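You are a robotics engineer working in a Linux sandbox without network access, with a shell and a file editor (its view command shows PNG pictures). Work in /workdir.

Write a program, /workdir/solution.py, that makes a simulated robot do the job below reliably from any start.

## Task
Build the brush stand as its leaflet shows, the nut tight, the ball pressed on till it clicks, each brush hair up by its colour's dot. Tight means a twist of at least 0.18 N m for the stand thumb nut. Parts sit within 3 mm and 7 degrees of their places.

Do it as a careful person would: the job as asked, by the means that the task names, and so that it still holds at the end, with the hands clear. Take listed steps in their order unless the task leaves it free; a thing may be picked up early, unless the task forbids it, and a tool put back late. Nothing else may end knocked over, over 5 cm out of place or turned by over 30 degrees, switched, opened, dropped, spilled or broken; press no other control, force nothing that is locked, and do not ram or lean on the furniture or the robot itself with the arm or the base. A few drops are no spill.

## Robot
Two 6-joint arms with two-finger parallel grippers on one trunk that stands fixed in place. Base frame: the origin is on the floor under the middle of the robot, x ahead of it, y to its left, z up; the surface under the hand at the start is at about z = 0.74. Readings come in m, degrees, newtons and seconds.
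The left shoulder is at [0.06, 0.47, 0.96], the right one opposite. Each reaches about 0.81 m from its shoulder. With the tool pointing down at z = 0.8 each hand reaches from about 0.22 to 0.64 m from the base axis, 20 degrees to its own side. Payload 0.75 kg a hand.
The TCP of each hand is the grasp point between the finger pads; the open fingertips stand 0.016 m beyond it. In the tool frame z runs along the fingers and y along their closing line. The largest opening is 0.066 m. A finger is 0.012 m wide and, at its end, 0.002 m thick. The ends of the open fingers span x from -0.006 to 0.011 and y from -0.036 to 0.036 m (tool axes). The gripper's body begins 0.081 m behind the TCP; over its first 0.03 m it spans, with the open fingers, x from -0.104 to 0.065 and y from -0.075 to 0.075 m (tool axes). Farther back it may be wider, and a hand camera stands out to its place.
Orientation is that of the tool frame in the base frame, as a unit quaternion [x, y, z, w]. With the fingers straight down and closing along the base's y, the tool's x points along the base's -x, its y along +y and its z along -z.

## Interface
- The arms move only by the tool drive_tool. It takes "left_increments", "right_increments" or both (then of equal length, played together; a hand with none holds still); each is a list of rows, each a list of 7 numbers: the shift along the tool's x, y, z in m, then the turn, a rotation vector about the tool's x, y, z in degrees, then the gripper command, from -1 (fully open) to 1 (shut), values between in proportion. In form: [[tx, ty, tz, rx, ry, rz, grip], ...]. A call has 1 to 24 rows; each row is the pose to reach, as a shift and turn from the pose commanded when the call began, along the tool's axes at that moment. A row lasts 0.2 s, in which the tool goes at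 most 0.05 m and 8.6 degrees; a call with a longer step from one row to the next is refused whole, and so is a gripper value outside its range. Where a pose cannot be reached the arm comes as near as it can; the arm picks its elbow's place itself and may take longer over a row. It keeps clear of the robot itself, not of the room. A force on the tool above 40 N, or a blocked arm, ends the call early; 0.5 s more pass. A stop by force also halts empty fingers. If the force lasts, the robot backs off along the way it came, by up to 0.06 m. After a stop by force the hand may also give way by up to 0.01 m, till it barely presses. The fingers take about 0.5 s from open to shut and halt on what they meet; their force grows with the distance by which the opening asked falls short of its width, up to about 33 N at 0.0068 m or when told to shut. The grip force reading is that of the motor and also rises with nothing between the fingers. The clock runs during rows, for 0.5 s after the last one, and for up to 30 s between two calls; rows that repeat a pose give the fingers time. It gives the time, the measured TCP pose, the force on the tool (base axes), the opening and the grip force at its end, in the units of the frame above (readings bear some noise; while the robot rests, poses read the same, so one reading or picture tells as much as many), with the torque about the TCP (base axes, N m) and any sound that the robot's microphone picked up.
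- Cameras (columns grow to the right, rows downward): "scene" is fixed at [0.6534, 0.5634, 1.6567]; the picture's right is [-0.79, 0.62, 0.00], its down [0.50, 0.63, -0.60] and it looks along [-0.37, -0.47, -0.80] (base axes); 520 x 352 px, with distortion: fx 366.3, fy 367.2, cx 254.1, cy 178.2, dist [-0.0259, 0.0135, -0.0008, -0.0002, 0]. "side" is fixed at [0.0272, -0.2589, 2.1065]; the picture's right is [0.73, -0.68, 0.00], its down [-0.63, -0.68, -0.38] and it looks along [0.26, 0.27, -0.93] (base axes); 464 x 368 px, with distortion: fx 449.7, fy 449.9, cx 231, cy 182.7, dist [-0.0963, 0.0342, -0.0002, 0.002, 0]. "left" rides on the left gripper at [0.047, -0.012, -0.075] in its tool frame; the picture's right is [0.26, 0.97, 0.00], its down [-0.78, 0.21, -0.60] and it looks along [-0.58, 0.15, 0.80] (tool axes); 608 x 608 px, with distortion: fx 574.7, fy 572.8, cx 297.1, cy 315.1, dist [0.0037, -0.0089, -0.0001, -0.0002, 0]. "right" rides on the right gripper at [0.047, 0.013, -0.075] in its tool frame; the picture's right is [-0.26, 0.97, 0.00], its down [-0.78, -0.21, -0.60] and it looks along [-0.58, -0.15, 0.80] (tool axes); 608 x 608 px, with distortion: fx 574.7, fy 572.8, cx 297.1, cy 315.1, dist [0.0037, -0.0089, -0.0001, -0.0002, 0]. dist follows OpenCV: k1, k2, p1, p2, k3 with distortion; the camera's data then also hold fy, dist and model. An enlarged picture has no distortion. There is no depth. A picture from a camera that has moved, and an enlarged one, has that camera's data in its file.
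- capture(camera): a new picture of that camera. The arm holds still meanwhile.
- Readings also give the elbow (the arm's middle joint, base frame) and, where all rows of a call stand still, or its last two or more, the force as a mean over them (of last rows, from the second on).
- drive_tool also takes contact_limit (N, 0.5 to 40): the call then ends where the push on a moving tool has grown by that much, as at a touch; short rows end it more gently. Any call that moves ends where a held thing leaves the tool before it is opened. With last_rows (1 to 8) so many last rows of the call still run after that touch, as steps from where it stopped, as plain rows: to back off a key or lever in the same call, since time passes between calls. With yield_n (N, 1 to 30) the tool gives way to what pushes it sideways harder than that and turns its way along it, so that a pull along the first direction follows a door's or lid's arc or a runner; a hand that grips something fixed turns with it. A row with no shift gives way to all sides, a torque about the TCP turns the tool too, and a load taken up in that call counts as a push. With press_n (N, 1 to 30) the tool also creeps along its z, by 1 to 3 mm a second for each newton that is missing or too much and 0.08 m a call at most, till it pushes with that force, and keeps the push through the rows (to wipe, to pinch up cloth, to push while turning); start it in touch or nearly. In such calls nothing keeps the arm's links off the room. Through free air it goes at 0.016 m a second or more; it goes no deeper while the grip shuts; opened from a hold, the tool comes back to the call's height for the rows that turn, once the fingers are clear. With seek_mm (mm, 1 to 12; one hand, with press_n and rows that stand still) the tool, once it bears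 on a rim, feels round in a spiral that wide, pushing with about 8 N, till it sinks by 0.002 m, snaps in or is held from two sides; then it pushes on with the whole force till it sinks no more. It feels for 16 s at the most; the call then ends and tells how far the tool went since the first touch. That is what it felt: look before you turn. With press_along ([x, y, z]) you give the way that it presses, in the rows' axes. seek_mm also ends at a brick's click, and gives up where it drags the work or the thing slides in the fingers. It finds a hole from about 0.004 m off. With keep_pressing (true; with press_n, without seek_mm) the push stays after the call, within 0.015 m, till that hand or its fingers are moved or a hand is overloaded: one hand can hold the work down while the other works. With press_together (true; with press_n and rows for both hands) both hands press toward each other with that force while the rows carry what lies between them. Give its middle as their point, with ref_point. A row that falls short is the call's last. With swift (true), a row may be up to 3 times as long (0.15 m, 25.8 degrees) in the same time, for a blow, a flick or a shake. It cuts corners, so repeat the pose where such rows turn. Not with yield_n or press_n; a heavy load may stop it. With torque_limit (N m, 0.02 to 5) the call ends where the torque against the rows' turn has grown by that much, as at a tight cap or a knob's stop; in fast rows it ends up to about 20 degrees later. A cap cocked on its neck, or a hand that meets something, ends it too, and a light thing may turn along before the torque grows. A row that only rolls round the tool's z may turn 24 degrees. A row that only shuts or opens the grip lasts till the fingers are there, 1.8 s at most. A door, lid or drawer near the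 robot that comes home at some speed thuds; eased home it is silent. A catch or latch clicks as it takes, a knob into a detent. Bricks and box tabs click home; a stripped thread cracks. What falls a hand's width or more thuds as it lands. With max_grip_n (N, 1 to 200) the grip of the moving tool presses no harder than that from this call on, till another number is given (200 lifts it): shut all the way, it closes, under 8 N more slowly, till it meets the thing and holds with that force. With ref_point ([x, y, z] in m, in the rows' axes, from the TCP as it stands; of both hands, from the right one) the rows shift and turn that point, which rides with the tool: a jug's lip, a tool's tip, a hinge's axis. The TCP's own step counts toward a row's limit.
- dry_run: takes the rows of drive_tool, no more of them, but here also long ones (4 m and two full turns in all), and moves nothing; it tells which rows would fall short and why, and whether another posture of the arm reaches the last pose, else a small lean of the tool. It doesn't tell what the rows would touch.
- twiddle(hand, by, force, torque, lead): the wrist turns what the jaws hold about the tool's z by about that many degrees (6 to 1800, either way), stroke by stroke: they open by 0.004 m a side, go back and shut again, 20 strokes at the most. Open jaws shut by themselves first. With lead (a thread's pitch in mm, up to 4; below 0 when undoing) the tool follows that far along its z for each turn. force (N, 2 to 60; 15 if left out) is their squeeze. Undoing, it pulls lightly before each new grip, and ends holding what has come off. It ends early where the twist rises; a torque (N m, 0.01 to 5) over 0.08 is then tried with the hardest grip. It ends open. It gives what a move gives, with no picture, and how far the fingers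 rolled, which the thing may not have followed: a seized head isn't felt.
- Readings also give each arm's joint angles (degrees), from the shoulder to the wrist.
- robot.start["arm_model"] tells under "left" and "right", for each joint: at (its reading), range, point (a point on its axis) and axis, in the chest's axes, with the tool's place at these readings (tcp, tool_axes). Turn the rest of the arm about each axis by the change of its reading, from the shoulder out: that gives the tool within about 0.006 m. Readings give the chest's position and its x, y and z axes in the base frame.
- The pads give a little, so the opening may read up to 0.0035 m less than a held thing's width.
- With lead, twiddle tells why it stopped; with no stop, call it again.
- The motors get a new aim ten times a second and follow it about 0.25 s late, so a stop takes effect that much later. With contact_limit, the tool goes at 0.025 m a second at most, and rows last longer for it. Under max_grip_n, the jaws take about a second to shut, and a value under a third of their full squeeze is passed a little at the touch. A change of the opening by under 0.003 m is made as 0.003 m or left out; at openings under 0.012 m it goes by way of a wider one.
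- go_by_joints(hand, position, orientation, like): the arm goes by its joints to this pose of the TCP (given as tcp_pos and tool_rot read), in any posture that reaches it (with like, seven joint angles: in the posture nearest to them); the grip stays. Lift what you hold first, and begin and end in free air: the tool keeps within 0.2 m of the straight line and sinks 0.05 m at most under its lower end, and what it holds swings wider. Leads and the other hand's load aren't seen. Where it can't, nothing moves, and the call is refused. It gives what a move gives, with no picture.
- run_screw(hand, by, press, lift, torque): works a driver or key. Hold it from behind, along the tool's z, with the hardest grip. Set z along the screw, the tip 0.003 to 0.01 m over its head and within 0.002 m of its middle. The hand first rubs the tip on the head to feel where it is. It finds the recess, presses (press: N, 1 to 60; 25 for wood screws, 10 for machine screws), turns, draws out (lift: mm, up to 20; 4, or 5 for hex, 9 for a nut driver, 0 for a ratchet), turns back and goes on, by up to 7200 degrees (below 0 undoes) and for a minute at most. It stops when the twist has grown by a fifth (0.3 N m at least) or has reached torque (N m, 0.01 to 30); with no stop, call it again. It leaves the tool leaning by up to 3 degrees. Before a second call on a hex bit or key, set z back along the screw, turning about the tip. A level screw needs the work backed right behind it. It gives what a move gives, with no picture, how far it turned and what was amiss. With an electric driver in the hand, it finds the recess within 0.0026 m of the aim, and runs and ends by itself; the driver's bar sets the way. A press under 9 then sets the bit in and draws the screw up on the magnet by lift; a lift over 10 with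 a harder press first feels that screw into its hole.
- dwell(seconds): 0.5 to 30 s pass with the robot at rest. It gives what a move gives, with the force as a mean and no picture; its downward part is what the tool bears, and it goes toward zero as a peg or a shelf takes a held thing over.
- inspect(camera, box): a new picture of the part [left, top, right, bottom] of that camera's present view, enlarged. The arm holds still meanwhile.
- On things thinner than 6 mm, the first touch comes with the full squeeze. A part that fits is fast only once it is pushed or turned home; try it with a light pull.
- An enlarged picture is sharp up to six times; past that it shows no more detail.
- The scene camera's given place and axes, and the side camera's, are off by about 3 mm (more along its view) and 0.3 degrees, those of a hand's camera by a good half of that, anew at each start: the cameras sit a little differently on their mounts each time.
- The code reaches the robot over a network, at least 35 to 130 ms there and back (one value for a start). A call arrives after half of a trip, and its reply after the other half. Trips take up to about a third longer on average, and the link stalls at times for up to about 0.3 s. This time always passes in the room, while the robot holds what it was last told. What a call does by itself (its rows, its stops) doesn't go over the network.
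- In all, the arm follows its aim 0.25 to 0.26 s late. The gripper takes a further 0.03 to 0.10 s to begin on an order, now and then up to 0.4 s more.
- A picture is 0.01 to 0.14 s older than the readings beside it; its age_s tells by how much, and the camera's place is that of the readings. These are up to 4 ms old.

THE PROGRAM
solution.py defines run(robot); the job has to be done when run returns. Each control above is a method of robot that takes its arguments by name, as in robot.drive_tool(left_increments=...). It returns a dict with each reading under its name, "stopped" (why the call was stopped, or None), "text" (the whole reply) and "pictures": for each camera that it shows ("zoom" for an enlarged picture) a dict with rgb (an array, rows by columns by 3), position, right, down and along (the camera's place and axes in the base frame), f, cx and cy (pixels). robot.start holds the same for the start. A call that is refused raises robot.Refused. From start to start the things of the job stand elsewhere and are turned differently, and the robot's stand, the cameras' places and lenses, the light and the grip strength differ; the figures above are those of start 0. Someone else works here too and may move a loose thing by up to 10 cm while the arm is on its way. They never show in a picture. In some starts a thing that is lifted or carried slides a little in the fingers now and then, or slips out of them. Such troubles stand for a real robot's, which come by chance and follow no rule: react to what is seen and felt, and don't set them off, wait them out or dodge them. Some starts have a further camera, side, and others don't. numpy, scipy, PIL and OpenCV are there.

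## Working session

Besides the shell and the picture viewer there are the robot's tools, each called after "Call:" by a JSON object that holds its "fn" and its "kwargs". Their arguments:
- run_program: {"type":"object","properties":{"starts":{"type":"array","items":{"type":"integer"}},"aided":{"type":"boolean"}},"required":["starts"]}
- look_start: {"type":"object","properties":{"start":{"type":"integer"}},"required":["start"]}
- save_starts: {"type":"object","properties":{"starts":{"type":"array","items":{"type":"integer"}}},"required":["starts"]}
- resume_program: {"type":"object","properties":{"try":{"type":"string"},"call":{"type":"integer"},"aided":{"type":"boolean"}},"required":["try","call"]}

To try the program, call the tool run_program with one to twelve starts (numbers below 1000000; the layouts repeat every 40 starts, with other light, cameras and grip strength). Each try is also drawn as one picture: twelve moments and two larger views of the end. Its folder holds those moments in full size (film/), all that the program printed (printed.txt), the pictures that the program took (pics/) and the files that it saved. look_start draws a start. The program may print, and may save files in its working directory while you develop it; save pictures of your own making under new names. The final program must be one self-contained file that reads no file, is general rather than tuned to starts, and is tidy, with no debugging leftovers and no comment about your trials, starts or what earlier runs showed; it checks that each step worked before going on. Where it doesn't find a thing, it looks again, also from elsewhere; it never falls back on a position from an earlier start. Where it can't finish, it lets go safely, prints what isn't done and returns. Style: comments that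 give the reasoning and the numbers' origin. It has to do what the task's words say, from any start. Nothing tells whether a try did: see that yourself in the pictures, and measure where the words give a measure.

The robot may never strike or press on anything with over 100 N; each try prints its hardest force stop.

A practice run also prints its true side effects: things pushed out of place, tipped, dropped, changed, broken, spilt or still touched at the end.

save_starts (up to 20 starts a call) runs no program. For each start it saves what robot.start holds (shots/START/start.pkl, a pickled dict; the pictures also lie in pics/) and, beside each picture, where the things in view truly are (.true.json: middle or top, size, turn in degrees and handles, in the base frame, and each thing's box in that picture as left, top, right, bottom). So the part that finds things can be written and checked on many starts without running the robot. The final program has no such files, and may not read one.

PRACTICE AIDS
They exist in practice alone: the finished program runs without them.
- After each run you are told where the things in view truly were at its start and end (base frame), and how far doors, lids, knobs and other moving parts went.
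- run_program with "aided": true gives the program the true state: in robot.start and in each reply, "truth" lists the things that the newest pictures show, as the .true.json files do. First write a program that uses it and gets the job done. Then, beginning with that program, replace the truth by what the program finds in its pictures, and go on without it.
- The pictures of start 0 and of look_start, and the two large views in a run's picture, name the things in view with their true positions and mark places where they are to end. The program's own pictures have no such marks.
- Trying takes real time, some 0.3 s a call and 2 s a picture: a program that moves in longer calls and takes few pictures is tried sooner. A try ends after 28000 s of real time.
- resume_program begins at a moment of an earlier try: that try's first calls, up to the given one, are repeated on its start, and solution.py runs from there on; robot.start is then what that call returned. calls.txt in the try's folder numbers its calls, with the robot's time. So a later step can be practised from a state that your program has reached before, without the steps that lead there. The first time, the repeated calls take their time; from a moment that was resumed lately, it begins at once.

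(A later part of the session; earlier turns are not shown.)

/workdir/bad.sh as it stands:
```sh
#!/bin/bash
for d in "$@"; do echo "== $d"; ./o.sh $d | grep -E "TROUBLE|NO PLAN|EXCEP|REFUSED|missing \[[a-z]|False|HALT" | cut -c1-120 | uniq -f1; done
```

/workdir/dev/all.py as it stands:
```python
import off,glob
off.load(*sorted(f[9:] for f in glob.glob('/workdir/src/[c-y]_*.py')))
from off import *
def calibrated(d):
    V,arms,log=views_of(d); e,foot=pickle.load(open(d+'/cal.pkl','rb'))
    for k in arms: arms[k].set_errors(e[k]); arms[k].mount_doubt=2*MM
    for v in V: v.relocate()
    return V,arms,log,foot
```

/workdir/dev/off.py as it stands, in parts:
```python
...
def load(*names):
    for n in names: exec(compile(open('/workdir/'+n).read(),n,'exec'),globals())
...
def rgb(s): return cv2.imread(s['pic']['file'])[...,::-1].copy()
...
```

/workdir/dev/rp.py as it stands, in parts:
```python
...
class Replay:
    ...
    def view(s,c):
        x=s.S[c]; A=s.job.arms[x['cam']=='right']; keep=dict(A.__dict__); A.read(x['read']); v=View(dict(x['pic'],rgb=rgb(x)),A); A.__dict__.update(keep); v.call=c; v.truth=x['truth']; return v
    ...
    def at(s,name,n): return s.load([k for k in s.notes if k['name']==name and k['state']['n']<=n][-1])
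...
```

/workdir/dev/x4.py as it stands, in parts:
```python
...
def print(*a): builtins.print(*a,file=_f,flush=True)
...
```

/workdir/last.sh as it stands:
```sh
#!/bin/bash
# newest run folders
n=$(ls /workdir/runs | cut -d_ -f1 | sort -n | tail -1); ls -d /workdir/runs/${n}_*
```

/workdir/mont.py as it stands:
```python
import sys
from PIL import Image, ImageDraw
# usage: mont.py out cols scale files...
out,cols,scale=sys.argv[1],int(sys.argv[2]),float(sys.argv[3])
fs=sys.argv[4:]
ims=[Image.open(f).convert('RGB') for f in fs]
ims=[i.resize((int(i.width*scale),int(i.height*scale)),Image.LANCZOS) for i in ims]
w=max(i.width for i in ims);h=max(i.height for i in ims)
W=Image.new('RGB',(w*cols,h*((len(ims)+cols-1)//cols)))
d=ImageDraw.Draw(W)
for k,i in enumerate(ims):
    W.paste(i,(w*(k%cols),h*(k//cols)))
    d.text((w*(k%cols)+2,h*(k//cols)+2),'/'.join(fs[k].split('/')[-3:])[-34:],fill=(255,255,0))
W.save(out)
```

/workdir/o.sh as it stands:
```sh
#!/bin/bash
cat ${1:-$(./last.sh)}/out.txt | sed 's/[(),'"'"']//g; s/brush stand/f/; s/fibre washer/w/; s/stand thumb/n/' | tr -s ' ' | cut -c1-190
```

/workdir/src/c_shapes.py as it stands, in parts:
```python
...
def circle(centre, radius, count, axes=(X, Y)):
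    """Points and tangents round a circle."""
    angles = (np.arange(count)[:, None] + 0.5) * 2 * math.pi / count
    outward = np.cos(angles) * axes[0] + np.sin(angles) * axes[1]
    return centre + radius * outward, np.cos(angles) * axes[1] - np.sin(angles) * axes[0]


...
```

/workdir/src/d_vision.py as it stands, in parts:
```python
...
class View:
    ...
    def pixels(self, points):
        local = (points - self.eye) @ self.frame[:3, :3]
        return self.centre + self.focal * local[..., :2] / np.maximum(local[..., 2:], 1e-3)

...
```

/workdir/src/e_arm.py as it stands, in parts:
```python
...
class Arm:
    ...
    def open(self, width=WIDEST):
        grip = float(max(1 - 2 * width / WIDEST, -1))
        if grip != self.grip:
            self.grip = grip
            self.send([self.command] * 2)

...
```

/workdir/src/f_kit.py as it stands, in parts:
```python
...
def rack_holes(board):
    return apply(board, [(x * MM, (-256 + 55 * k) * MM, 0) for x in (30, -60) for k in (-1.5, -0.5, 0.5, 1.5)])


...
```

```bash
cd /workdir; ./bad.sh runs/045_* | cut -c1-130 | head -90
```

```text
== runs/045_start111
[73] TROUBLE in travel : the right arm did not get there []
[150] FIND cpu 30 missing [ball] []
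[434] lower False 12 calls 7.1 [ 2.1 -1.6]
[1008] confirm ball False 0.23 lean 56 at [-57 404 13] cpu 3
[1019] confirm ball False 0.06 lean 120 at [71 195 20] cpu 3
[1028] confirm ball False 0.29 lean 81 at [-287 13 2] cpu 3
[1038] FIND cpu 2 missing [ball] [ball None]
[1045] confirm ball False 0.20 lean 168 at [220 -348 12] cpu 2
[1052] confirm ball False 0.31 lean 68 at [-11 -314 38] cpu 4
[1098] confirm ball False 0.16 lean 9 at [111 615 7] cpu 2
[1106] confirm ball False 0.30 lean 65 at [123 -581 2] cpu 3
[1114] confirm ball False 0.27 lean 50 at [30 624 6] cpu 3
[1114] TROUBLE in locate : the ball is not to be seen [0.14 0.27 0.27]
[1123] confirm ball False 0.33 lean 42 at [124 616 1] cpu 2
[1131] confirm ball False 0.36 lean 65 at [123 -582 2] cpu 3
[1139] confirm ball False 0.26 lean 50 at [30 624 6] cpu 3
[1150] FIND cpu 2 missing [ball] [ball None]
[1157] confirm ball False 0.48 lean 45 at [1 0 129] cpu 3
[1289] PLAN white brush right slant 10 strain 0.1 0.1 crowd 0.6 0.0 HALT [ 0.418 -0.08 ] lean 0 cpu 4
[1561] lower False 7 calls 57.5 [1.4 0.3]
== runs/045_start85
[77] NO PLAN ball cpu 11
[200] confirm socket disc False 0.12 err [-63.7 15.3 10.2] lean 2 yaw -13.9/T07 cpu 2
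[793] NO PLAN ball cpu 9
[793] PLAN ball right slant 160 strain 5.5 0.4 crowd 1.3 0.9 HALT [0.363 0.145] lean 104 cpu 2
[793] NO PLAN ball cpu 7
[793] NO PLAN ball cpu 9
[870] TROUBLE in travel : no free way for the right arm []
[915] PLAN ball left slant -50 strain 0.3 0.3 crowd 0.0 0.0 HALT [0.452 0.172] lean 0 cpu 2
[1027] PLAN white brush right slant 30 strain 0.1 0.1 crowd 0.0 0.0 HALT [ 0.428 -0.158] lean 0 cpu 4
[1061] lower False 7 calls 31.6 [-119.9 -240.4]
[1079] lower False 7 calls 31.7 [-121.9 -241.6]
[1093] lower False 7 calls 29.6 [-122.6 -241.9]
[1094] TROUBLE in place : the white brush sticks on its way down []
[1134] PLAN white brush right slant 30 strain 0.1 0.2 crowd 0.0 0.0 HALT [ 0.428 -0.158] lean 0 cpu 5
[1160] lower False 7 calls 32.2 [-120.5 -241. ]
[1174] lower False 7 calls 31.6 [-120.7 -241.6]
[1188] lower False 7 calls 30.4 [-121.1 -241.8]
[1189] TROUBLE in place : the white brush sticks on its way down []
[1252] PLAN white brush right slant 20 strain 0.1 0.0 crowd 0.0 0.0 HALT [ 0.428 -0.158] lean 0 cpu 5
[1277] lower False 7 calls 31.0 [-119.7 -239.3]
[1294] lower False 8 calls 29.0 [-118.8 -239.8]
[1311] lower False 8 calls 27.7 [-117.7 -237.4]
[1312] TROUBLE in place : the white brush sticks on its way down []
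[1573] PLAN white brush right slant 30 strain 0.1 0.0 crowd 0.0 0.0 HALT [ 0.429 -0.105] lean 0 cpu 11
[1631] TROUBLE in home_in : the left arm cant go straight there []
[1856] lower False 11 calls 6.6 [-120.5 -192.6]
[1930] TROUBLE in home_in : the left arm cant go straight there []
[1959] lower False 11 calls 7.3 [-120.6 -193.2]
[1985] lower False 11 calls 6.2 [-121.9 -191.1]
[2051] TROUBLE in home_in : the left arm cant go straight there []
[2080] lower False 11 calls 6.8 [-120.1 -192.9]
[2183] TROUBLE in home_in : the left arm cant go straight there []
[2217] lower False 11 calls 5.7 [-120.6 -193.7]
[2245] lower False 11 calls 4.7 [-122.4 -192.2]
[2324] TROUBLE in home_in : the left arm cant go straight there []
[2353] lower False 11 calls 6.8 [-121.2 -193.5]
[2381] lower False 11 calls 5.9 [-120.6 -192.5]
[2403] lower False 11 calls 5.3 [-122.1 -191.9]
[2404] TROUBLE in place : the white brush sticks on its way down []
[2430] lower False 11 calls 5.8 [-122.6 -192. ]
[2452] lower False 11 calls 5.5 [-121.7 -192.6]
[2480] lower False 11 calls 4.7 [-122.1 -193.5]
[2481] TROUBLE in place : the white brush sticks on its way down []
[2507] lower False 11 calls 5.0 [-122.7 -191.7]
[2529] lower False 11 calls 5.4 [-122.6 -191.8]
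[2555] lower False 11 calls 5.7 [-122.1 -193.2]
[2556] TROUBLE in place : the white brush sticks on its way down []
[2587] confirm white brush False 0.41 err [2.3 1.5 31.0] lean 3/T175 cpu 2
[2623] TROUBLE in home_in : the left arm cant go straight there []
[2701] EXCEPTION a**k
== runs/045_start86
[77] NO PLAN ball cpu 12
[85] NO PLAN ball cpu 13
[130] TROUBLE in travel : stopped in row 5 left hand: the held thing left the tool; the commanded pose is now the measur
[184] lower False 7 calls 132.2 [ 1.7 -2.1]
[202] lower False 7 calls 131.8 [ 1.7 -2.7]
[232] lower False 7 calls 129.1 [5.1 0.1]
[233] TROUBLE in place : the drip dish sticks on its way down []
[239] TROUBLE in hover : the drip dish has swivelled in the fingers [0.78 0.77 0.16]
[1048] TROUBLE in press_ball : the ball does not click [0.72 0.77]
[1099] PLAN white brush right slant 10 strain 0.1 0.1 crowd 0.5 0.0 HALT [ 0.425 -0.119] lean 0 cpu 4
[1218] PLAN red brush right slant 30 strain 0.2 0.2 crowd 0.0 0.0 HALT [ 0.516 -0.064] lean 0 cpu 5
== runs/045_start94
[201] TROUBLE in pick : stopped in row 5 left hand: the held thing left the tool; the commanded pose is now the measured
[814] PLAN ball right slant 140 strain 0.5 0.3 crowd 0.4 0.0 HALT [ 0.42 -0.003] lean 104 cpu 16
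[845] PLAN ball left slant 60 strain 0.3 0.0 crowd 0.0 0.0 HALT [0.418 0.141] lean 0 cpu 1
[958] PLAN white brush right slant 10 strain 0.3 0.1 crowd 0.6 0.0 HALT [ 0.482 -0.174] lean 0 cpu 4
[1058] TROUBLE in pick : the left arm cant go straight there [0.88 0.96]
```

View /workdir/runs/045_start94/film.png

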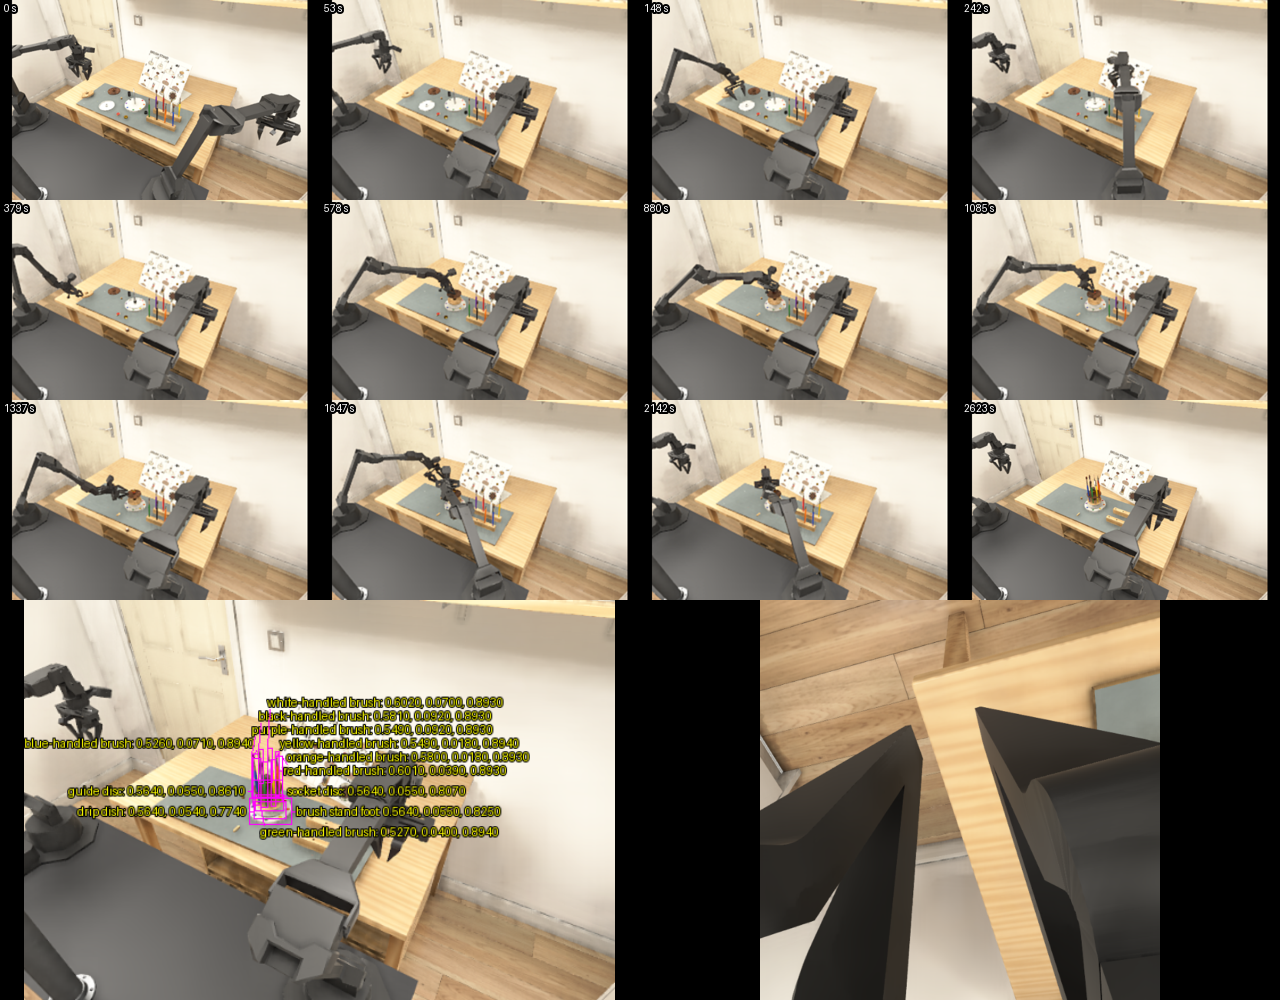

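```bash
cd /workdir && ls -l --time-style=full-iso runs/045_*/out.txt | cut -c30-; cat > /tmp/t.py <<'E'
import pickle,glob,collections,sys
for d in sorted(glob.glob('/workdir/runs/%s*/log.pkl'%sys.argv[1])):
    log=pickle.load(open(d,'rb')); c=collections.Counter(); t=collections.Counter(); sim=collections.Counter(); last=0
    for l in log:
        if 'real' in l[2]:
            c[l[0]]+=1; t[l[0]]+=l[2]['real']
            if 'time_s' in l[2]: sim[l[0]]+=l[2]['time_s']-last; last=l[2]['time_s']
    print(d[14:27],{k:(c[k],round(t[k]),round(sim[k])) for k in c})
E
python /tmp/t.py 045; ./o.sh runs/045_start85 | sed -n '/^\[98[0-9]\]/,/^\[1140/p' | grep -v wiggle | head -60
```

```text
2 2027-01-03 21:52:36.944588007 +0000 runs/045_start111/out.txt
5 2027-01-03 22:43:17.885703093 +0000 runs/045_start85/out.txt
8 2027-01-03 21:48:33.297800400 +0000 runs/045_start86/out.txt
9 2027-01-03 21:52:42.729047952 +0000 runs/045_start94/out.txt
045_start111/ {'go_by_joints': (25, 18, 28), 'drive_tool': (1247, 3073, 2784), 'capture': (276, 191, 0), 'dwell': (4, 4, 8), 'inspect': (123, 77, 0)}
045_start85/l {'go_by_joints': (51, 45, 57), 'drive_tool': (2006, 5729, 4552), 'capture': (388, 260, 0), 'inspect': (231, 139, 0), 'dwell': (24, 42, 60)}
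045_start86/l {'go_by_joints': (27, 20, 32), 'drive_tool': (1141, 2862, 2508), 'capture': (219, 155, 0), 'inspect': (97, 61, 0), 'dwell': (6, 5, 10)}
045_start94/l {'go_by_joints': (21, 16, 25), 'drive_tool': (1162, 3178, 2591), 'capture': (213, 148, 0), 'inspect': (115, 72, 0), 'dwell': (4, 7, 7)}
[983] measure 0.83/63 lean 0 at [-1 1 149] h 1.7
[983] DONE press_ball
[993] locate_stand 0.56 [514.59 67.82]
[993] holes [err [0.0 0.0 0.5] lean 0 yaw 0.8/T01 err [0.0 0.0 1.0] lean 0 yaw 1.7/T01] 1.1
[993] PLAN black brush left slant 78 strain 0.7 0.1 crowd 0.0 0.0 cpu 1
[998] measure 0.46/67 err [5.0 -1.2 0.6] lean 2/T179 h -46.3
[1001] measure 0.48/135 err [2.2 -0.1 0.3] lean 2/T179 h -46.7
[1004] picked 8.7 [26.5]
[1011] watch 0.97/109 [-0.9 -1.3 5.5] [ 0. -3.3 -0.7] err [0.5 -0.3 -0.2] lean 3/T177
[1011] stand 0.53/403 [ 0.2 -0.2 -0.6]
[1013] home_in 1 [-0.2 -0.3 -0.7]
[1015] watch 0.97/118 [ 0.4 -0.1 -0.4] [-0. 0. 0.] err [0.7 -0.1 -0.2] lean 0/T180
[1015] stand 0.52/401 [ 0.2 -0.1 -0.6]
[1023] lower True 8 calls -2.5 [-0.9 -0.5]
[1027] measure 0.97/156 err [0.7 0.2 -0.7] lean 1/T179 h -0.7
[1027] DONE fit black brush
[1027] PLAN white brush right slant 30 strain 0.1 0.1 crowd 0.0 0.0 HALT [ 0.428 -0.158] lean 0 cpu 4
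[1033] measure 0.92/78 err [0.4 0.1 0.2] lean 0/T180 h -46.8
[1036] measure 0.88/164 err [0.3 0.0 0.2] lean 0/T180 h -46.8
[1039] picked 8.7 [27.3]
[1044] watch 0.88/130 [-1.3 0.8 0.7] [-0.1 -0.3 0.6] err [0.9 -0.9 -0.0] lean 1/T179
[1052] home_in 4 [ 0.3 -0.3 0. ]
[1054] watch 0.80/147 [ 0.2 -0.2 1.7] [ 0. -0.2 -0.1] err [0.7 -0.3 -1.6] lean 0/T180
[1061] lower False 7 calls 31.6 [-119.9 -240.4]
[1064] watch 0.89/134 [ 1.1 0.8 -1.1] [-0.1 0.8 0.6] err [1.3 -0.1 -2.1] lean 1/T179
[1070] home_in 3 [ 0.4 -0.5 0.1]
[1072] watch 0.83/143 [-0.2 -0.2 -0.1] [ 0. -0.1 -0.1] err [1.4 0.3 -2.0] lean 0/T180
[1079] lower False 7 calls 31.7 [-121.9 -241.6]
[1082] watch 0.83/138 [-2. 0.2 2. ] [-0. -1.4 0.1] err [0.9 -0.6 -3.0] lean 1/T179
[1084] home_in 1 [ 0.2 -0. 0.7]
[1086] watch 0.80/149 [0.7 0.2 0.8] [-0. 0.1 0.1] err [1.2 -0.7 -3.7] lean 0/T180
[1093] lower False 7 calls 29.6 [-122.6 -241.9]
[1094] TROUBLE in place : the white brush sticks on its way down []
[1104] watch 0.86/127 [-1. -0.6 0.7] [ 0.1 -0.4 -0.5] err [1.2 -0.1 -5.3] lean 1/T179
[1112] home_in 4 [-0.9 0.3 -0.2]
[1114] watch 0.88/138 [0.7 0.3 0.4] [-0. 0.2 0.1] err [1.7 0.1 -4.5] lean 0/T180
[1119] lower True 5 calls -2.7 [ -29.7 -299.4]
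[1123] measure 0.84/191 err [2.4 -0.1 -2.4] lean 0/T180 h -49.4
[1123] DONE recover
[1134] confirm white brush True 0.88 err [1.4 0.6 -0.5] lean 0/T180 cpu 2
[1134] PLAN white brush right slant 30 strain 0.1 0.2 crowd 0.0 0.0 HALT [ 0.428 -0.158] lean 0 cpu 5
[1137] measure 0.94/82 err [1.3 0.4 -0.5] lean 0/T180 h -47.5
[1140] measure 0.92/167 err [1.0 0.2 -0.5] lean 0/T180 h -47.5
```

```bash
cd /workdir/runs/045_start85 && ls dbg_099* dbg_100* ; python ../../mont.py /tmp/m.png 2 1 dbg_0998* dbg_1001*; cat ../../src/d_vision.py
```

```text
dbg_0998_measure.jpg
dbg_1001_measure.jpg
# ---------------------------------------------------------------------------
# Pictures, and fitting shapes to their edges
# ---------------------------------------------------------------------------

def camera_pose(picture):
    axes = np.c_[picture["right"], picture["down"], picture["along"]]
    return pose(Rotation.from_matrix(axes).as_matrix(), picture["position"])


def finger_corners(opening, sense, height):
    """The corners of one finger's cross-section at this height along the tool's z.

    The tip is centred 2.7 mm off the TCP and the finger flares by 0.3 mm per
    mm behind it, as its outline in the hand cameras shows.
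    """
    back = FINGER_TIP - height
    half = 5.6 * MM + 0.3 * back
    inner, outer = opening / 2 + 0.02 * back, opening / 2 + 2.7 * MM + 0.31 * back
    return np.array([(FINGER_MIDDLE + x, sense * y, height)
                     for x, y in ((-half, inner), (half, inner), (half, outer), (-half, outer))])


class View:
    """A hand camera's picture with its calibrated pose.

    The lens distorts by about a tenth of a pixel, so it is taken as a pinhole.
    """

    def __init__(self, picture, arm):
        self.rgb = np.ascontiguousarray(picture["rgb"], np.uint8)
        self.focal = np.array([picture["f"], picture.get("fy") or picture["f"]])
        self.centre = np.array([picture["cx"], picture["cy"]])
        self.arm, self.joints, self.opening = arm, arm.joints, arm.opening
        self.reported = camera_pose(picture) @ inverse(arm.mount)
        self.grains, self.paints = {}, None
        self.relocate()

    def relocate(self):
        """Take up the arm's latest calibration and blank out its fingers."""
        self.frame = self.arm.corrected(self.reported, self.joints) @ self.arm.true_mount
        self.eye = self.frame[:3, 3]
        self.free = np.zeros(self.rgb.shape[:2], np.uint8)
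        self.free[4:-4, 4:-4] = 1
        self.blank_fingers(self.frame @ inverse(self.arm.true_mount), self.opening)

    def blank_fingers(self, tool, opening):
        band = int(2 * self.arm.mount_doubt * self.scale(tool[:3, 3])) + 1
        for sense in (-1, 1):
            corners = np.vstack([finger_corners(opening, sense, z) for z in (FINGER_TIP, -55 * MM)])
            hull = cv2.convexHull(self.pixels(apply(tool, corners)).astype(np.int32))
            cv2.fillPoly(self.free, [hull], 0)
            cv2.polylines(self.free, [hull], True, 0, min(band, 100))

    def pixels(self, points):
        local = (points - self.eye) @ self.frame[:3, :3]
        return self.centre + self.focal * local[..., :2] / np.maximum(local[..., 2:], 1e-3)

    def rays(self, pixels):
        flat = (np.asarray(pixels, float) - self.centre) / self.focal
        return unit(np.concatenate([flat, np.ones_like(flat[..., :1])], -1) @ self.frame[:3, :3].T)

    def at_height(self, pixels, height):
        rays = self.rays(pixels)
        return self.eye + rays * (height - self.eye[2]) / np.minimum(rays[..., 2:], -1e-3)

    def scale(self, point):
        """Pixels per metre at this point."""
        return self.focal[0] / max(float((point - self.eye) @ self.frame[:3, 2]), 1e-3)

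    def shows(self, pixels):
        return self.at(self.free, pixels) > 0

    def sees(self, points, others):
        """Which points are in the picture and not hidden by those other things."""
        shown = self.shows(self.pixels(points))
        rays = unit(points - self.eye)
        for other in others:
            towards = other.middle - self.eye
            if ((rays @ towards) ** 2 > towards @ towards - other.shape.size ** 2).any():
                back = inverse(other.frame)
                shown &= ~other.shape.hides(apply(back, points), apply(back, self.eye))
        return shown

    def colours(self, pixels):
        return sample(self.rgb, pixels)

    def balance(self, board):
        """Take out colour cast and exposure, with the board as a grey card: its commonest colour."""
        pixels = self.pixels(apply(board, grid(BOARD_SIDES, 20 * MM).reshape(-1, 3)))
        colours = self.colours(pixels[self.shows(pixels)])
        alike = cdist(colours, colours) < 22
        if len(colours) > 60 and alike.sum(1).max() > 0.35 * len(colours):
            self.arm.gains = BOARD_GREY / np.maximum(colours[alike[alike.sum(1).argmax()]].mean(0), 1)
        hue, saturation, value = cv2.split(hsv(cv2.blur(self.rgb, (3, 3)) * np.float32(self.arm.gains)))
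        self.paints = sum(np.uint16(1 << bit) * ((abs(wrap(hue - middle, 360)) <= spread) & (palest <= saturation)
                                                 & (saturation <= fullest) & (darkest <= value) & (value <= brightest))
                          for bit, (middle, spread, palest, fullest, darkest, brightest) in enumerate(PAINTS.values()))

    def painted(self, paint, pixels=None):
        """Whether the balanced picture shows this paint, at these pixels or at all of them."""
        return (self.paints if pixels is None else self.at(self.paints, pixels)) & (1 << list(PAINTS).index(paint)) > 0

    def at(self, image, pixels):
        limit = np.array(image.shape[1::-1]) - 1
        column, row = np.moveaxis(np.clip(pixels + 0.5, 0, limit).astype(int), -1, 0)
        return image[row, column]

    def edge_directions(self, shrink):
        """At each pixel of the shrunk picture, twice its edge's angle as a complex number up to 1 long."""
        if shrink not in self.grains:
            small, free = (cv2.resize(image.astype(np.float32), None, fx=1 / shrink, fy=1 / shrink,
                                      interpolation=cv2.INTER_AREA) for image in (self.rgb, self.free))
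            slopes = (cv2.Sobel(small, -1, 1, 0) + 1j * cv2.Sobel(small, -1, 0, 1)) / 8
            # Faint and strong edges count alike, once well above the grain.
            field = (slopes ** 2).sum(2) / ((abs(slopes) ** 2).sum(2) + 6.0 ** 2) * (free > 0.9)
            self.grains[shrink] = gaussian_filter(field.astype(np.complex64), 0.7)
        return self.grains[shrink]

    def outline(self, shape, frame, others=()):
        """The shape's visible edge points: in space, in the picture, and their normals there."""
        points, tangents, shown = shape.outline(apply(inverse(frame), self.eye))
        points, tangents = apply(frame, points[shown]), tangents[shown] @ frame[:3, :3].T
        pixels = self.pixels(points)
        shown = self.sees(points, others)
        along = unit(self.pixels(points + 0.1 * MM * tangents) - pixels)
        return points[shown], pixels[shown], np.c_[-along[shown, 1], along[shown, 0]]


def hsv(rgb):
    """Hue in degrees, saturation and value from 0 to 1, for colours in the last axis."""
    rgb = np.asarray(rgb, np.float32)
    return cv2.cvtColor(rgb.reshape(1, -1, 3) / 255, cv2.COLOR_RGB2HSV).reshape(rgb.shape)


def sample(image, pixels):
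    """The image's values between its pixels."""
    limit = np.array(image.shape[1::-1]) - 1.001
    pixels = np.clip(pixels, 0, limit)
    whole = pixels.astype(int)
    x, y = whole[..., 0], whole[..., 1]
    u, v = (pixels - whole)[..., :1], (pixels - whole)[..., 1:]
    return ((image[y, x] * (1 - u) + image[y, x + 1] * u) * (1 - v)
            + (image[y + 1, x] * (1 - u) + image[y + 1, x + 1] * u) * v)


def edge_offsets(view, pixels, normals, reach):
    """How far along its normal each point finds an edge, and how clear that is (0 to 1)."""
    steps = np.arange(-reach - 2, reach + 3)
    across = pixels[:, None] + steps[:, None] * normals[:, None]
    tangents = np.c_[normals[:, 1], -normals[:, 0]][:, None]
    profile = sum(view.colours(across + shift * tangents) for shift in (-1.3, 0, 1.3)) / 3
    slope = np.linalg.norm(profile[:, 2:] - profile[:, :-2], axis=2) / 2
    before, here, after = slope[:, :-2], slope[:, 1:-1], slope[:, 2:]
    # Grain makes slopes of up to about 2 levels a pixel; a ripple beside a
    # far stronger edge is the camera's sharpening.
    peak = (here >= before) & (here > after) & (here > 2.0) & view.shows(across[:, 2:-2])
    peak &= here > 0.35 * cv2.dilate(slope, np.ones((1, 7)))[:, 1:-1]
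    clearness = peak * here / (here + 6.0)
    best = np.argmax(clearness * np.exp(-0.5 * (steps[2:-2] / (0.8 * reach)) ** 2), axis=1)
    before, here, after, clearness = (a[np.arange(len(best)), best] for a in (before, here, after, clearness))
    return best - reach + 0.5 * (after - before) / np.maximum(2 * here - before - after, 1e-6), clearness


def match(shape, frame, view, reach, others=(), normal=None):
    """Slide a guess by up to reach to where its outline best matches the picture: (score, frame).

    It slides in the plane with this normal, or else across the line of sight.
    """
    middle = apply(frame, shape.middle)
    _, pixels, normals = view.outline(shape, frame, others)
    # About 25 pixels to the radius forgive a guess that is a few per cent or degrees out.
    shrink = max(1, round(view.scale(middle) * min(max(shape.radius, 10 * MM), 22 * MM) / 25))
    field = view.edge_directions(shrink)
    steps = int(min(reach * view.scale(middle) / shrink, 70)) + 1
    scores = np.zeros((2 * steps + 1,) * 2)
    padded = np.pad(field, steps + 1)
    for (x, y), phase in zip(((pixels + 0.5) / shrink).astype(int) + 1, (normals[:, 0] - 1j * normals[:, 1]) ** 2):
        scores += (padded[y:y + 2 * steps + 1, x:x + 2 * steps + 1] * phase).real
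    offset = (np.array(np.unravel_index(scores.argmax(), scores.shape)[::-1]) - steps) * shrink
    ray = view.rays(view.pixels(middle) + offset)
    normal = ray if normal is None else normal
    moved = view.eye + ray * ((middle - view.eye) @ normal) / (ray @ normal)
    return scores.max() / max(len(pixels), 40), shifted(frame, moved - middle)


class Fit:
    """A shape's pose fitted to the edges in one or more views.

    doubt is the guess's standard deviation: three shifts and three turns
    along the given axes, about the given pivot in the shape. support tells
    what share of the visible outline lies on an edge.

    Each view may show the shape shifted a little; slips are the shifts to begin
    with. Along the line of sight that is because the radius is known only to
    0.15 mm. Across it, the readings are good to 0.2 mm, and the calibration to
    0.4 mm more for each 0.1 m that a camera is away from the middle of all.
    """

    def __init__(self, shape, guess, views, doubt, others=(), axes=None, pivot=None, reach=6, slips=0):
        pivot = shape.middle if pivot is None else pivot
        spin = np.kron(np.eye(2), np.eye(3) if axes is None else axes)
        sights = np.array([apply(guess, shape.middle) - view.eye for view in views])
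        slips, slack = slips + 0 * sights, 0.2 * MM + 0.004 * norm(sights.std(0))
        prior = block_diag(spin @ np.diag(np.asarray(doubt, float) ** -2) @ spin.T,
                           *(np.linalg.inv(slack ** 2 * np.eye(3) + np.outer(depth, depth)) for depth in sights * 0.15 * MM / shape.radius))
        start = here = guess @ pose(position=pivot)
        for width in (reach, reach, 0.7 * reach, 0.5 * reach, 0.35 * reach, 2, 2, 2):
            width = max(2, round(width))
            slopes, offsets, clearness = zip(*(self.measure(shape, shifted(here, slip), pivot, view, others, width)
                                               for view, slip in zip(views, slips)))
            slopes = np.c_[np.vstack(slopes), block_diag(*(slope[:, :3] for slope in slopes))]
            offsets, clearness = np.concatenate(offsets), np.concatenate(clearness)
            moved, step = np.r_[difference(here, start), slips.ravel()], np.zeros(len(prior))
            for tolerance in (0.7 * width, 0.45 * width, 0.3 * width):
                misses = offsets - slopes @ step
                # An edge point is good to about half a pixel.
                weights = clearness / (1 + (misses / tolerance) ** 2) ** 2 / 0.5 ** 2
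                information = slopes.T @ (slopes * weights[:, None]) + prior
                step = np.linalg.solve(information, slopes.T @ (weights * offsets) - prior @ moved)
            here, slips = nudged(here, step[:6]), slips + step[6:].reshape(-1, 3)
        self.frame, self.covariance = here @ pose(position=-pivot), np.linalg.inv(information)[:6, :6]
        self.count, self.slip = len(offsets), np.linalg.norm(np.cross(slips, unit(sights)), axis=1).max() / slack
        self.hits = float((np.minimum(2 * clearness, 1) * (abs(offsets - slopes @ step) < 1.0)).sum())
        self.support = self.hits / max(self.count, 20)

    @staticmethod
    def measure(shape, here, pivot, view, others, width):
        """For each point of the outline: how its offset changes with the pose, that offset, and its clearness."""
        points, pixels, normals = view.outline(shape, here @ pose(position=-pivot), others)
        if not len(points):
            return np.zeros((0, 6)), np.zeros(0), np.zeros(0)
        depth = (points - view.eye) @ view.frame[:3, 2]
        local = np.c_[normals * view.focal, -(normals * (pixels - view.centre)).sum(1)] / depth[:, None]
        slope = local @ view.frame[:3, :3].T
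        offsets, clearness = edge_offsets(view, pixels, normals, width)
        return np.c_[slope, np.cross(points - here[:3, 3], slope)], np.where(clearness > 0, offsets, 0), clearness
```

View /tmp/m.png

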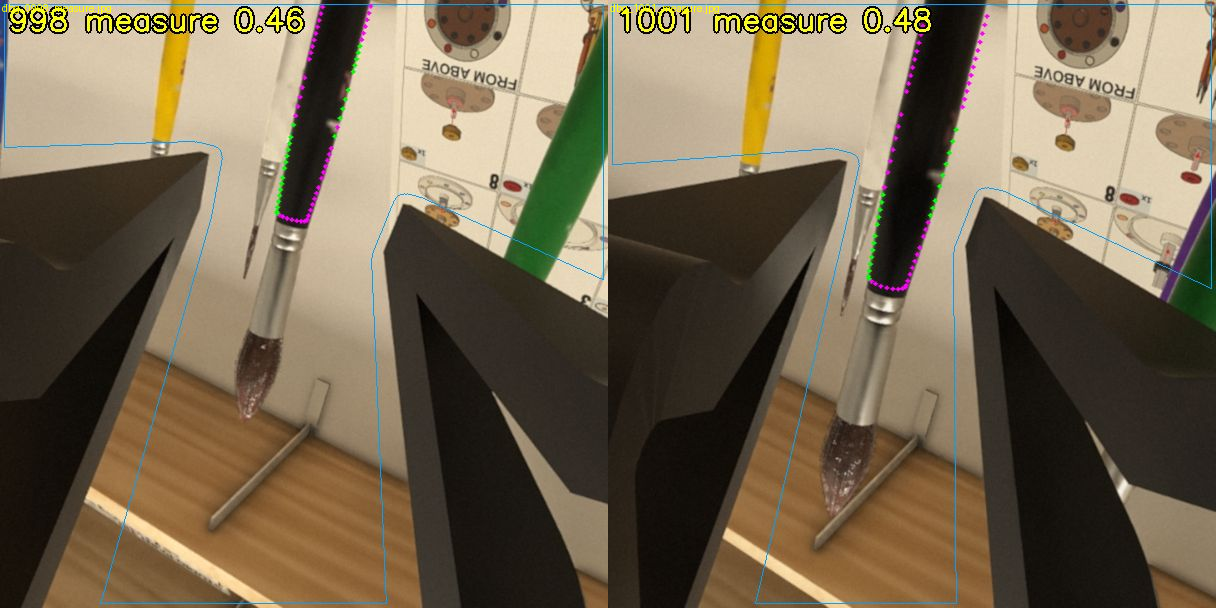

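```bash
cd /workdir && cat dev/rp.py; ./o.sh runs/045_start85 | sed -n '/^\[1573\]/,/^\[1960/p' | grep -v wiggle | awk -F'[][]' '($2<1660||$2>1820)' | cut -c1-110 | head -64; cat > /tmp/h2.py <<'E'
from rp import *
ims=[]
for run,n in(('045_start85',1054),('045_start94',958),('045_start86',1099),('045_start86',1218)):
    R=Replay(run); l=[l for l in R.log if l[0]=='note' and l[1]['name']=='watch' and l[1]['state']['n']>=n][0]; n=l[1]['state']['n']
    R.at('watch',n); job=R.job; v=R.view(n); im=v.rgb.copy()
    for h in rack_holes(job.board):
        for p in v.pixels(circle(h+.035*Z,.006,30)[0]): cv2.circle(im,tuple(p.astype(int)),1,(0,255,0),-1)
    ims.append(cv2.resize(im,(700,700)))
cv2.imwrite('/tmp/m.png',np.vstack([np.hstack(ims[:2]),np.hstack(ims[2:])])[...,::-1])
E
./py /tmp/h2.py
```

```text
"""offline replay: R=Replay('033_start54'); job,args=R.at('find',170); R.view(call)"""
from all import *
import off
exec('def state'+open('/workdir/dev/t_dbg.py').read().split('def state')[1].split('def restore')[0],off.__dict__); set_state=off.set_state
class Replay:
    def __init__(s,run):
        S,s.log=shots('/workdir/runs/'+run); s.S={x['call']:x for x in S}; s.job=Job(Fake(s.log))
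        s.notes=[l[1] for l in s.log if l[0]=='note' and 'state' in l[1]]
    def view(s,c):
        x=s.S[c]; A=s.job.arms[x['cam']=='right']; keep=dict(A.__dict__); A.read(x['read']); v=View(dict(x['pic'],rgb=rgb(x)),A); A.__dict__.update(keep); v.call=c; v.truth=x['truth']; return v
    def load(s,k):
        set_state(s.job,k['state']); N={p.name:p for p in s.job.parts}; N.update({a.side:a for a in s.job.arms})
        return s.job,[[s.view(c) for c in a] if isinstance(a,list) else N.get(a) for a in k['args']]
    def at(s,name,n): return s.load([k for k in s.notes if k['name']==name and k['state']['n']<=n][-1])
    def views(s,a,b): return [s.view(c) for c in s.S if a<=c<=b]
[1573] confirm white brush True 0.85 err [1.6 0.6 -1.5] lean 2/T178 cpu 2
[1573] PLAN white brush right slant 30 strain 0.1 0.0 crowd 0.0 0.0 HALT [ 0.429 -0.105] lean 0 cpu 11
[1576] measure 0.87/83 err [1.8 0.2 -1.5] lean 2/T178 h -48.4
[1579] measure 0.88/169 err [1.4 -0.1 -1.5] lean 2/T178 h -48.4
[1582] picked 9.0 [26.7]
[1586] watch 0.89/135 [-0.3 -1.7 0.5] [ 0.2 -0.1 -1.2] err [1.0 -0.2 -1.7] lean 1/T179
[1592] home_in 3 [0.2 0.2 0.3]
[1594] watch 0.82/148 [-0.2 -0. 1.7] [ 0. -0.3 -0. ] err [1.0 -0.1 -2.6] lean 0/T180
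[1599] lower True 5 calls -3.0 [-121.3 -188.7]
[1603] measure 0.89/188 err [1.3 -0.3 -1.0] lean 1/T179 h -48.0
[1612] confirm white brush True 0.93 err [0.9 0.1 -0.8] lean 1/T179 cpu 2
[1612] PLAN white brush left slant 78 strain 0.1 4.1 crowd 0.0 3.0 cpu 1
[1619] measure 0.94/70 err [0.1 0.1 -0.5] lean 1/T179 h -47.5
[1622] measure 0.92/142 err [-0.3 0.7 -0.5] lean 1/T179 h -47.4
[1625] picked 9.0 [26.7]
[1631] watch 0.93/106 [ 0.5 -0.3 1.4] [ 0. -0.6 -0.1] err [-0.0 1.1 -1.4] lean 1/T180
[1631] stand 0.67/325 [ 0.4 0.4 -0.7]
[1631] TROUBLE in home_in : the left arm cant go straight there []
[1641] watch 0.88/113 [0.4 0.1 0.6] [-0. 0.1 0. ] err [0.3 0.2 -2.0] lean 1/T179
[1653] home_in 6 [-0.9 -0.6 -1.4]
[1655] watch 0.89/122 [ 0.5 -0.1 0.2] [ 0. -0. -0.] err [1.7 0.5 -2.2] lean 1/T179
[1823] picked 8.7 [26.9]
[1829] watch 0.85/103 SLID [-1. -0.5 3.9] [ 0. -1.6 -0.5] err [-0.3 0.4 0.3] lean 1/T179
[1829] stand 0.66/324 [ 0.4 0.3 -0.6]
[1829] TROUBLE in home_in : the left arm cant go straight there []
[1839] watch 0.89/114 [ 1.2 0.9 -1. ] [-0. 0.6 0.5] err [1.3 -0.3 -0.8] lean 2/T179
[1843] home_in 2 [-0.5 -0. -0.1]
[1845] watch 0.80/122 [ 0.2 -0.2 0.7] [ 0. -0.1 0. ] err [0.8 -0.2 -1.4] lean 2/T178
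[1856] lower False 11 calls 6.6 [-120.5 -192.6]
[1859] watch 0.92/118 [ 0.7 1.5 -1. ] [-0. 0.5 0.8] err [0.6 -0.4 -2.7] lean 3/T178
[1863] home_in 2 [ 0.4 0.5 -0.6]
[1865] watch 0.93/123 [ 0.3 -0.2 0.4] [ 0. -0.1 -0.1] err [1.2 0.2 -2.9] lean 2/T178
[1873] lower True 8 calls -1.8 [-121.1 -189.8]
[1877] measure 0.85/177 err [-0.3 -0.2 -2.3] lean 2/T178 h -49.3
[1878] DONE recover
[1893] locate_stand 0.62 [514.45 67.56]
[1893] holes [err [0.0 0.0 0.5] lean 0 yaw 1.1/T01 err [0.0 0.0 1.0] lean 0 yaw 1.9/T02] 1.0
[1900] DONE review
[1910] confirm white brush True 0.85 err [1.0 -0.0 -2.5] lean 2/T178 cpu 2
[1910] PLAN white brush left slant 78 strain 0.3 6.1 crowd 0.0 3.0 cpu 1
[1917] measure 0.71/69 err [0.8 0.1 -1.8] lean 2/T178 h -48.8
[1920] measure 0.77/142 err [-0.0 0.4 -0.8] lean 2/T178 h -47.8
[1923] picked 8.7 [27.3]
[1930] watch 0.97/106 [0.4 1.6 1.2] [-0. -0.3 0.8] err [0.2 0.9 -1.6] lean 1/T179
[1930] stand 0.67/324 [ 0.4 0.3 -0.7]
[1930] TROUBLE in home_in : the left arm cant go straight there []
[1942] watch 0.88/113 [ 0.1 -0.1 1.3] [ 0. -0.1 -0. ] err [0.2 0.5 -2.0] lean 1/T179
[1946] home_in 2 [ 0.1 0.7 -1. ]
[1948] watch 0.93/121 [ 0.7 -0.1 0.2] [ 0. 0.1 -0.1] err [0.6 0.1 -2.9] lean 2/T178
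[1959] lower False 11 calls 7.3 [-120.6 -193.2]
[1962] watch 0.93/118 [ 0.2 -0.4 -0.6] [ 0. 0.4 -0.2] err [0.5 0.0 -3.3] lean 2/T178
[1972] home_in 5 [ 0.9 -0.3 1.1]
[1974] watch 0.92/123 [ 0.6 -0.1 -0.2] [ 0. 0.1 -0. ] err [1.0 0.1 -3.6] lean 2/T178
[1985] lower False 11 calls 6.2 [-121.9 -191.1]
[1988] watch 0.97/118 [-0.1 -0.5 0.5] [ 0. -0.3 -0.3] err [0.3 0.2 -4.8] lean 2/T178
[1992] home_in 2 [-0.3 -0.3 1.2]
[1994] watch 0.91/124 [ 0.1 -0.1 0.1] [ 0. 0.1 -0. ] err [0.5 -0.3 -4.4] lean 2/T178
[2002] lower True 8 calls -1.0 [-124.2 -188.3]
[2006] measure 0.84/176 err [-0.1 -0.6 -3.4] lean 3/T177 h -50.3
[2007] DONE recover
[2022] locate_stand 0.66 [514.43 67.61]
[2022] holes [err [0.0 0.0 0.5] lean 0 yaw 1.1/T01 err [0.0 0.0 1.0] lean 0 yaw 2.0/T02] 1.1
[2032] confirm white brush True 0.87 err [0.6 -0.4 -2.5] lean 3/T177 cpu 2
[2032] PLAN white brush left slant 78 strain 0.0 8.0 crowd 0.0 3.0 cpu 1
```

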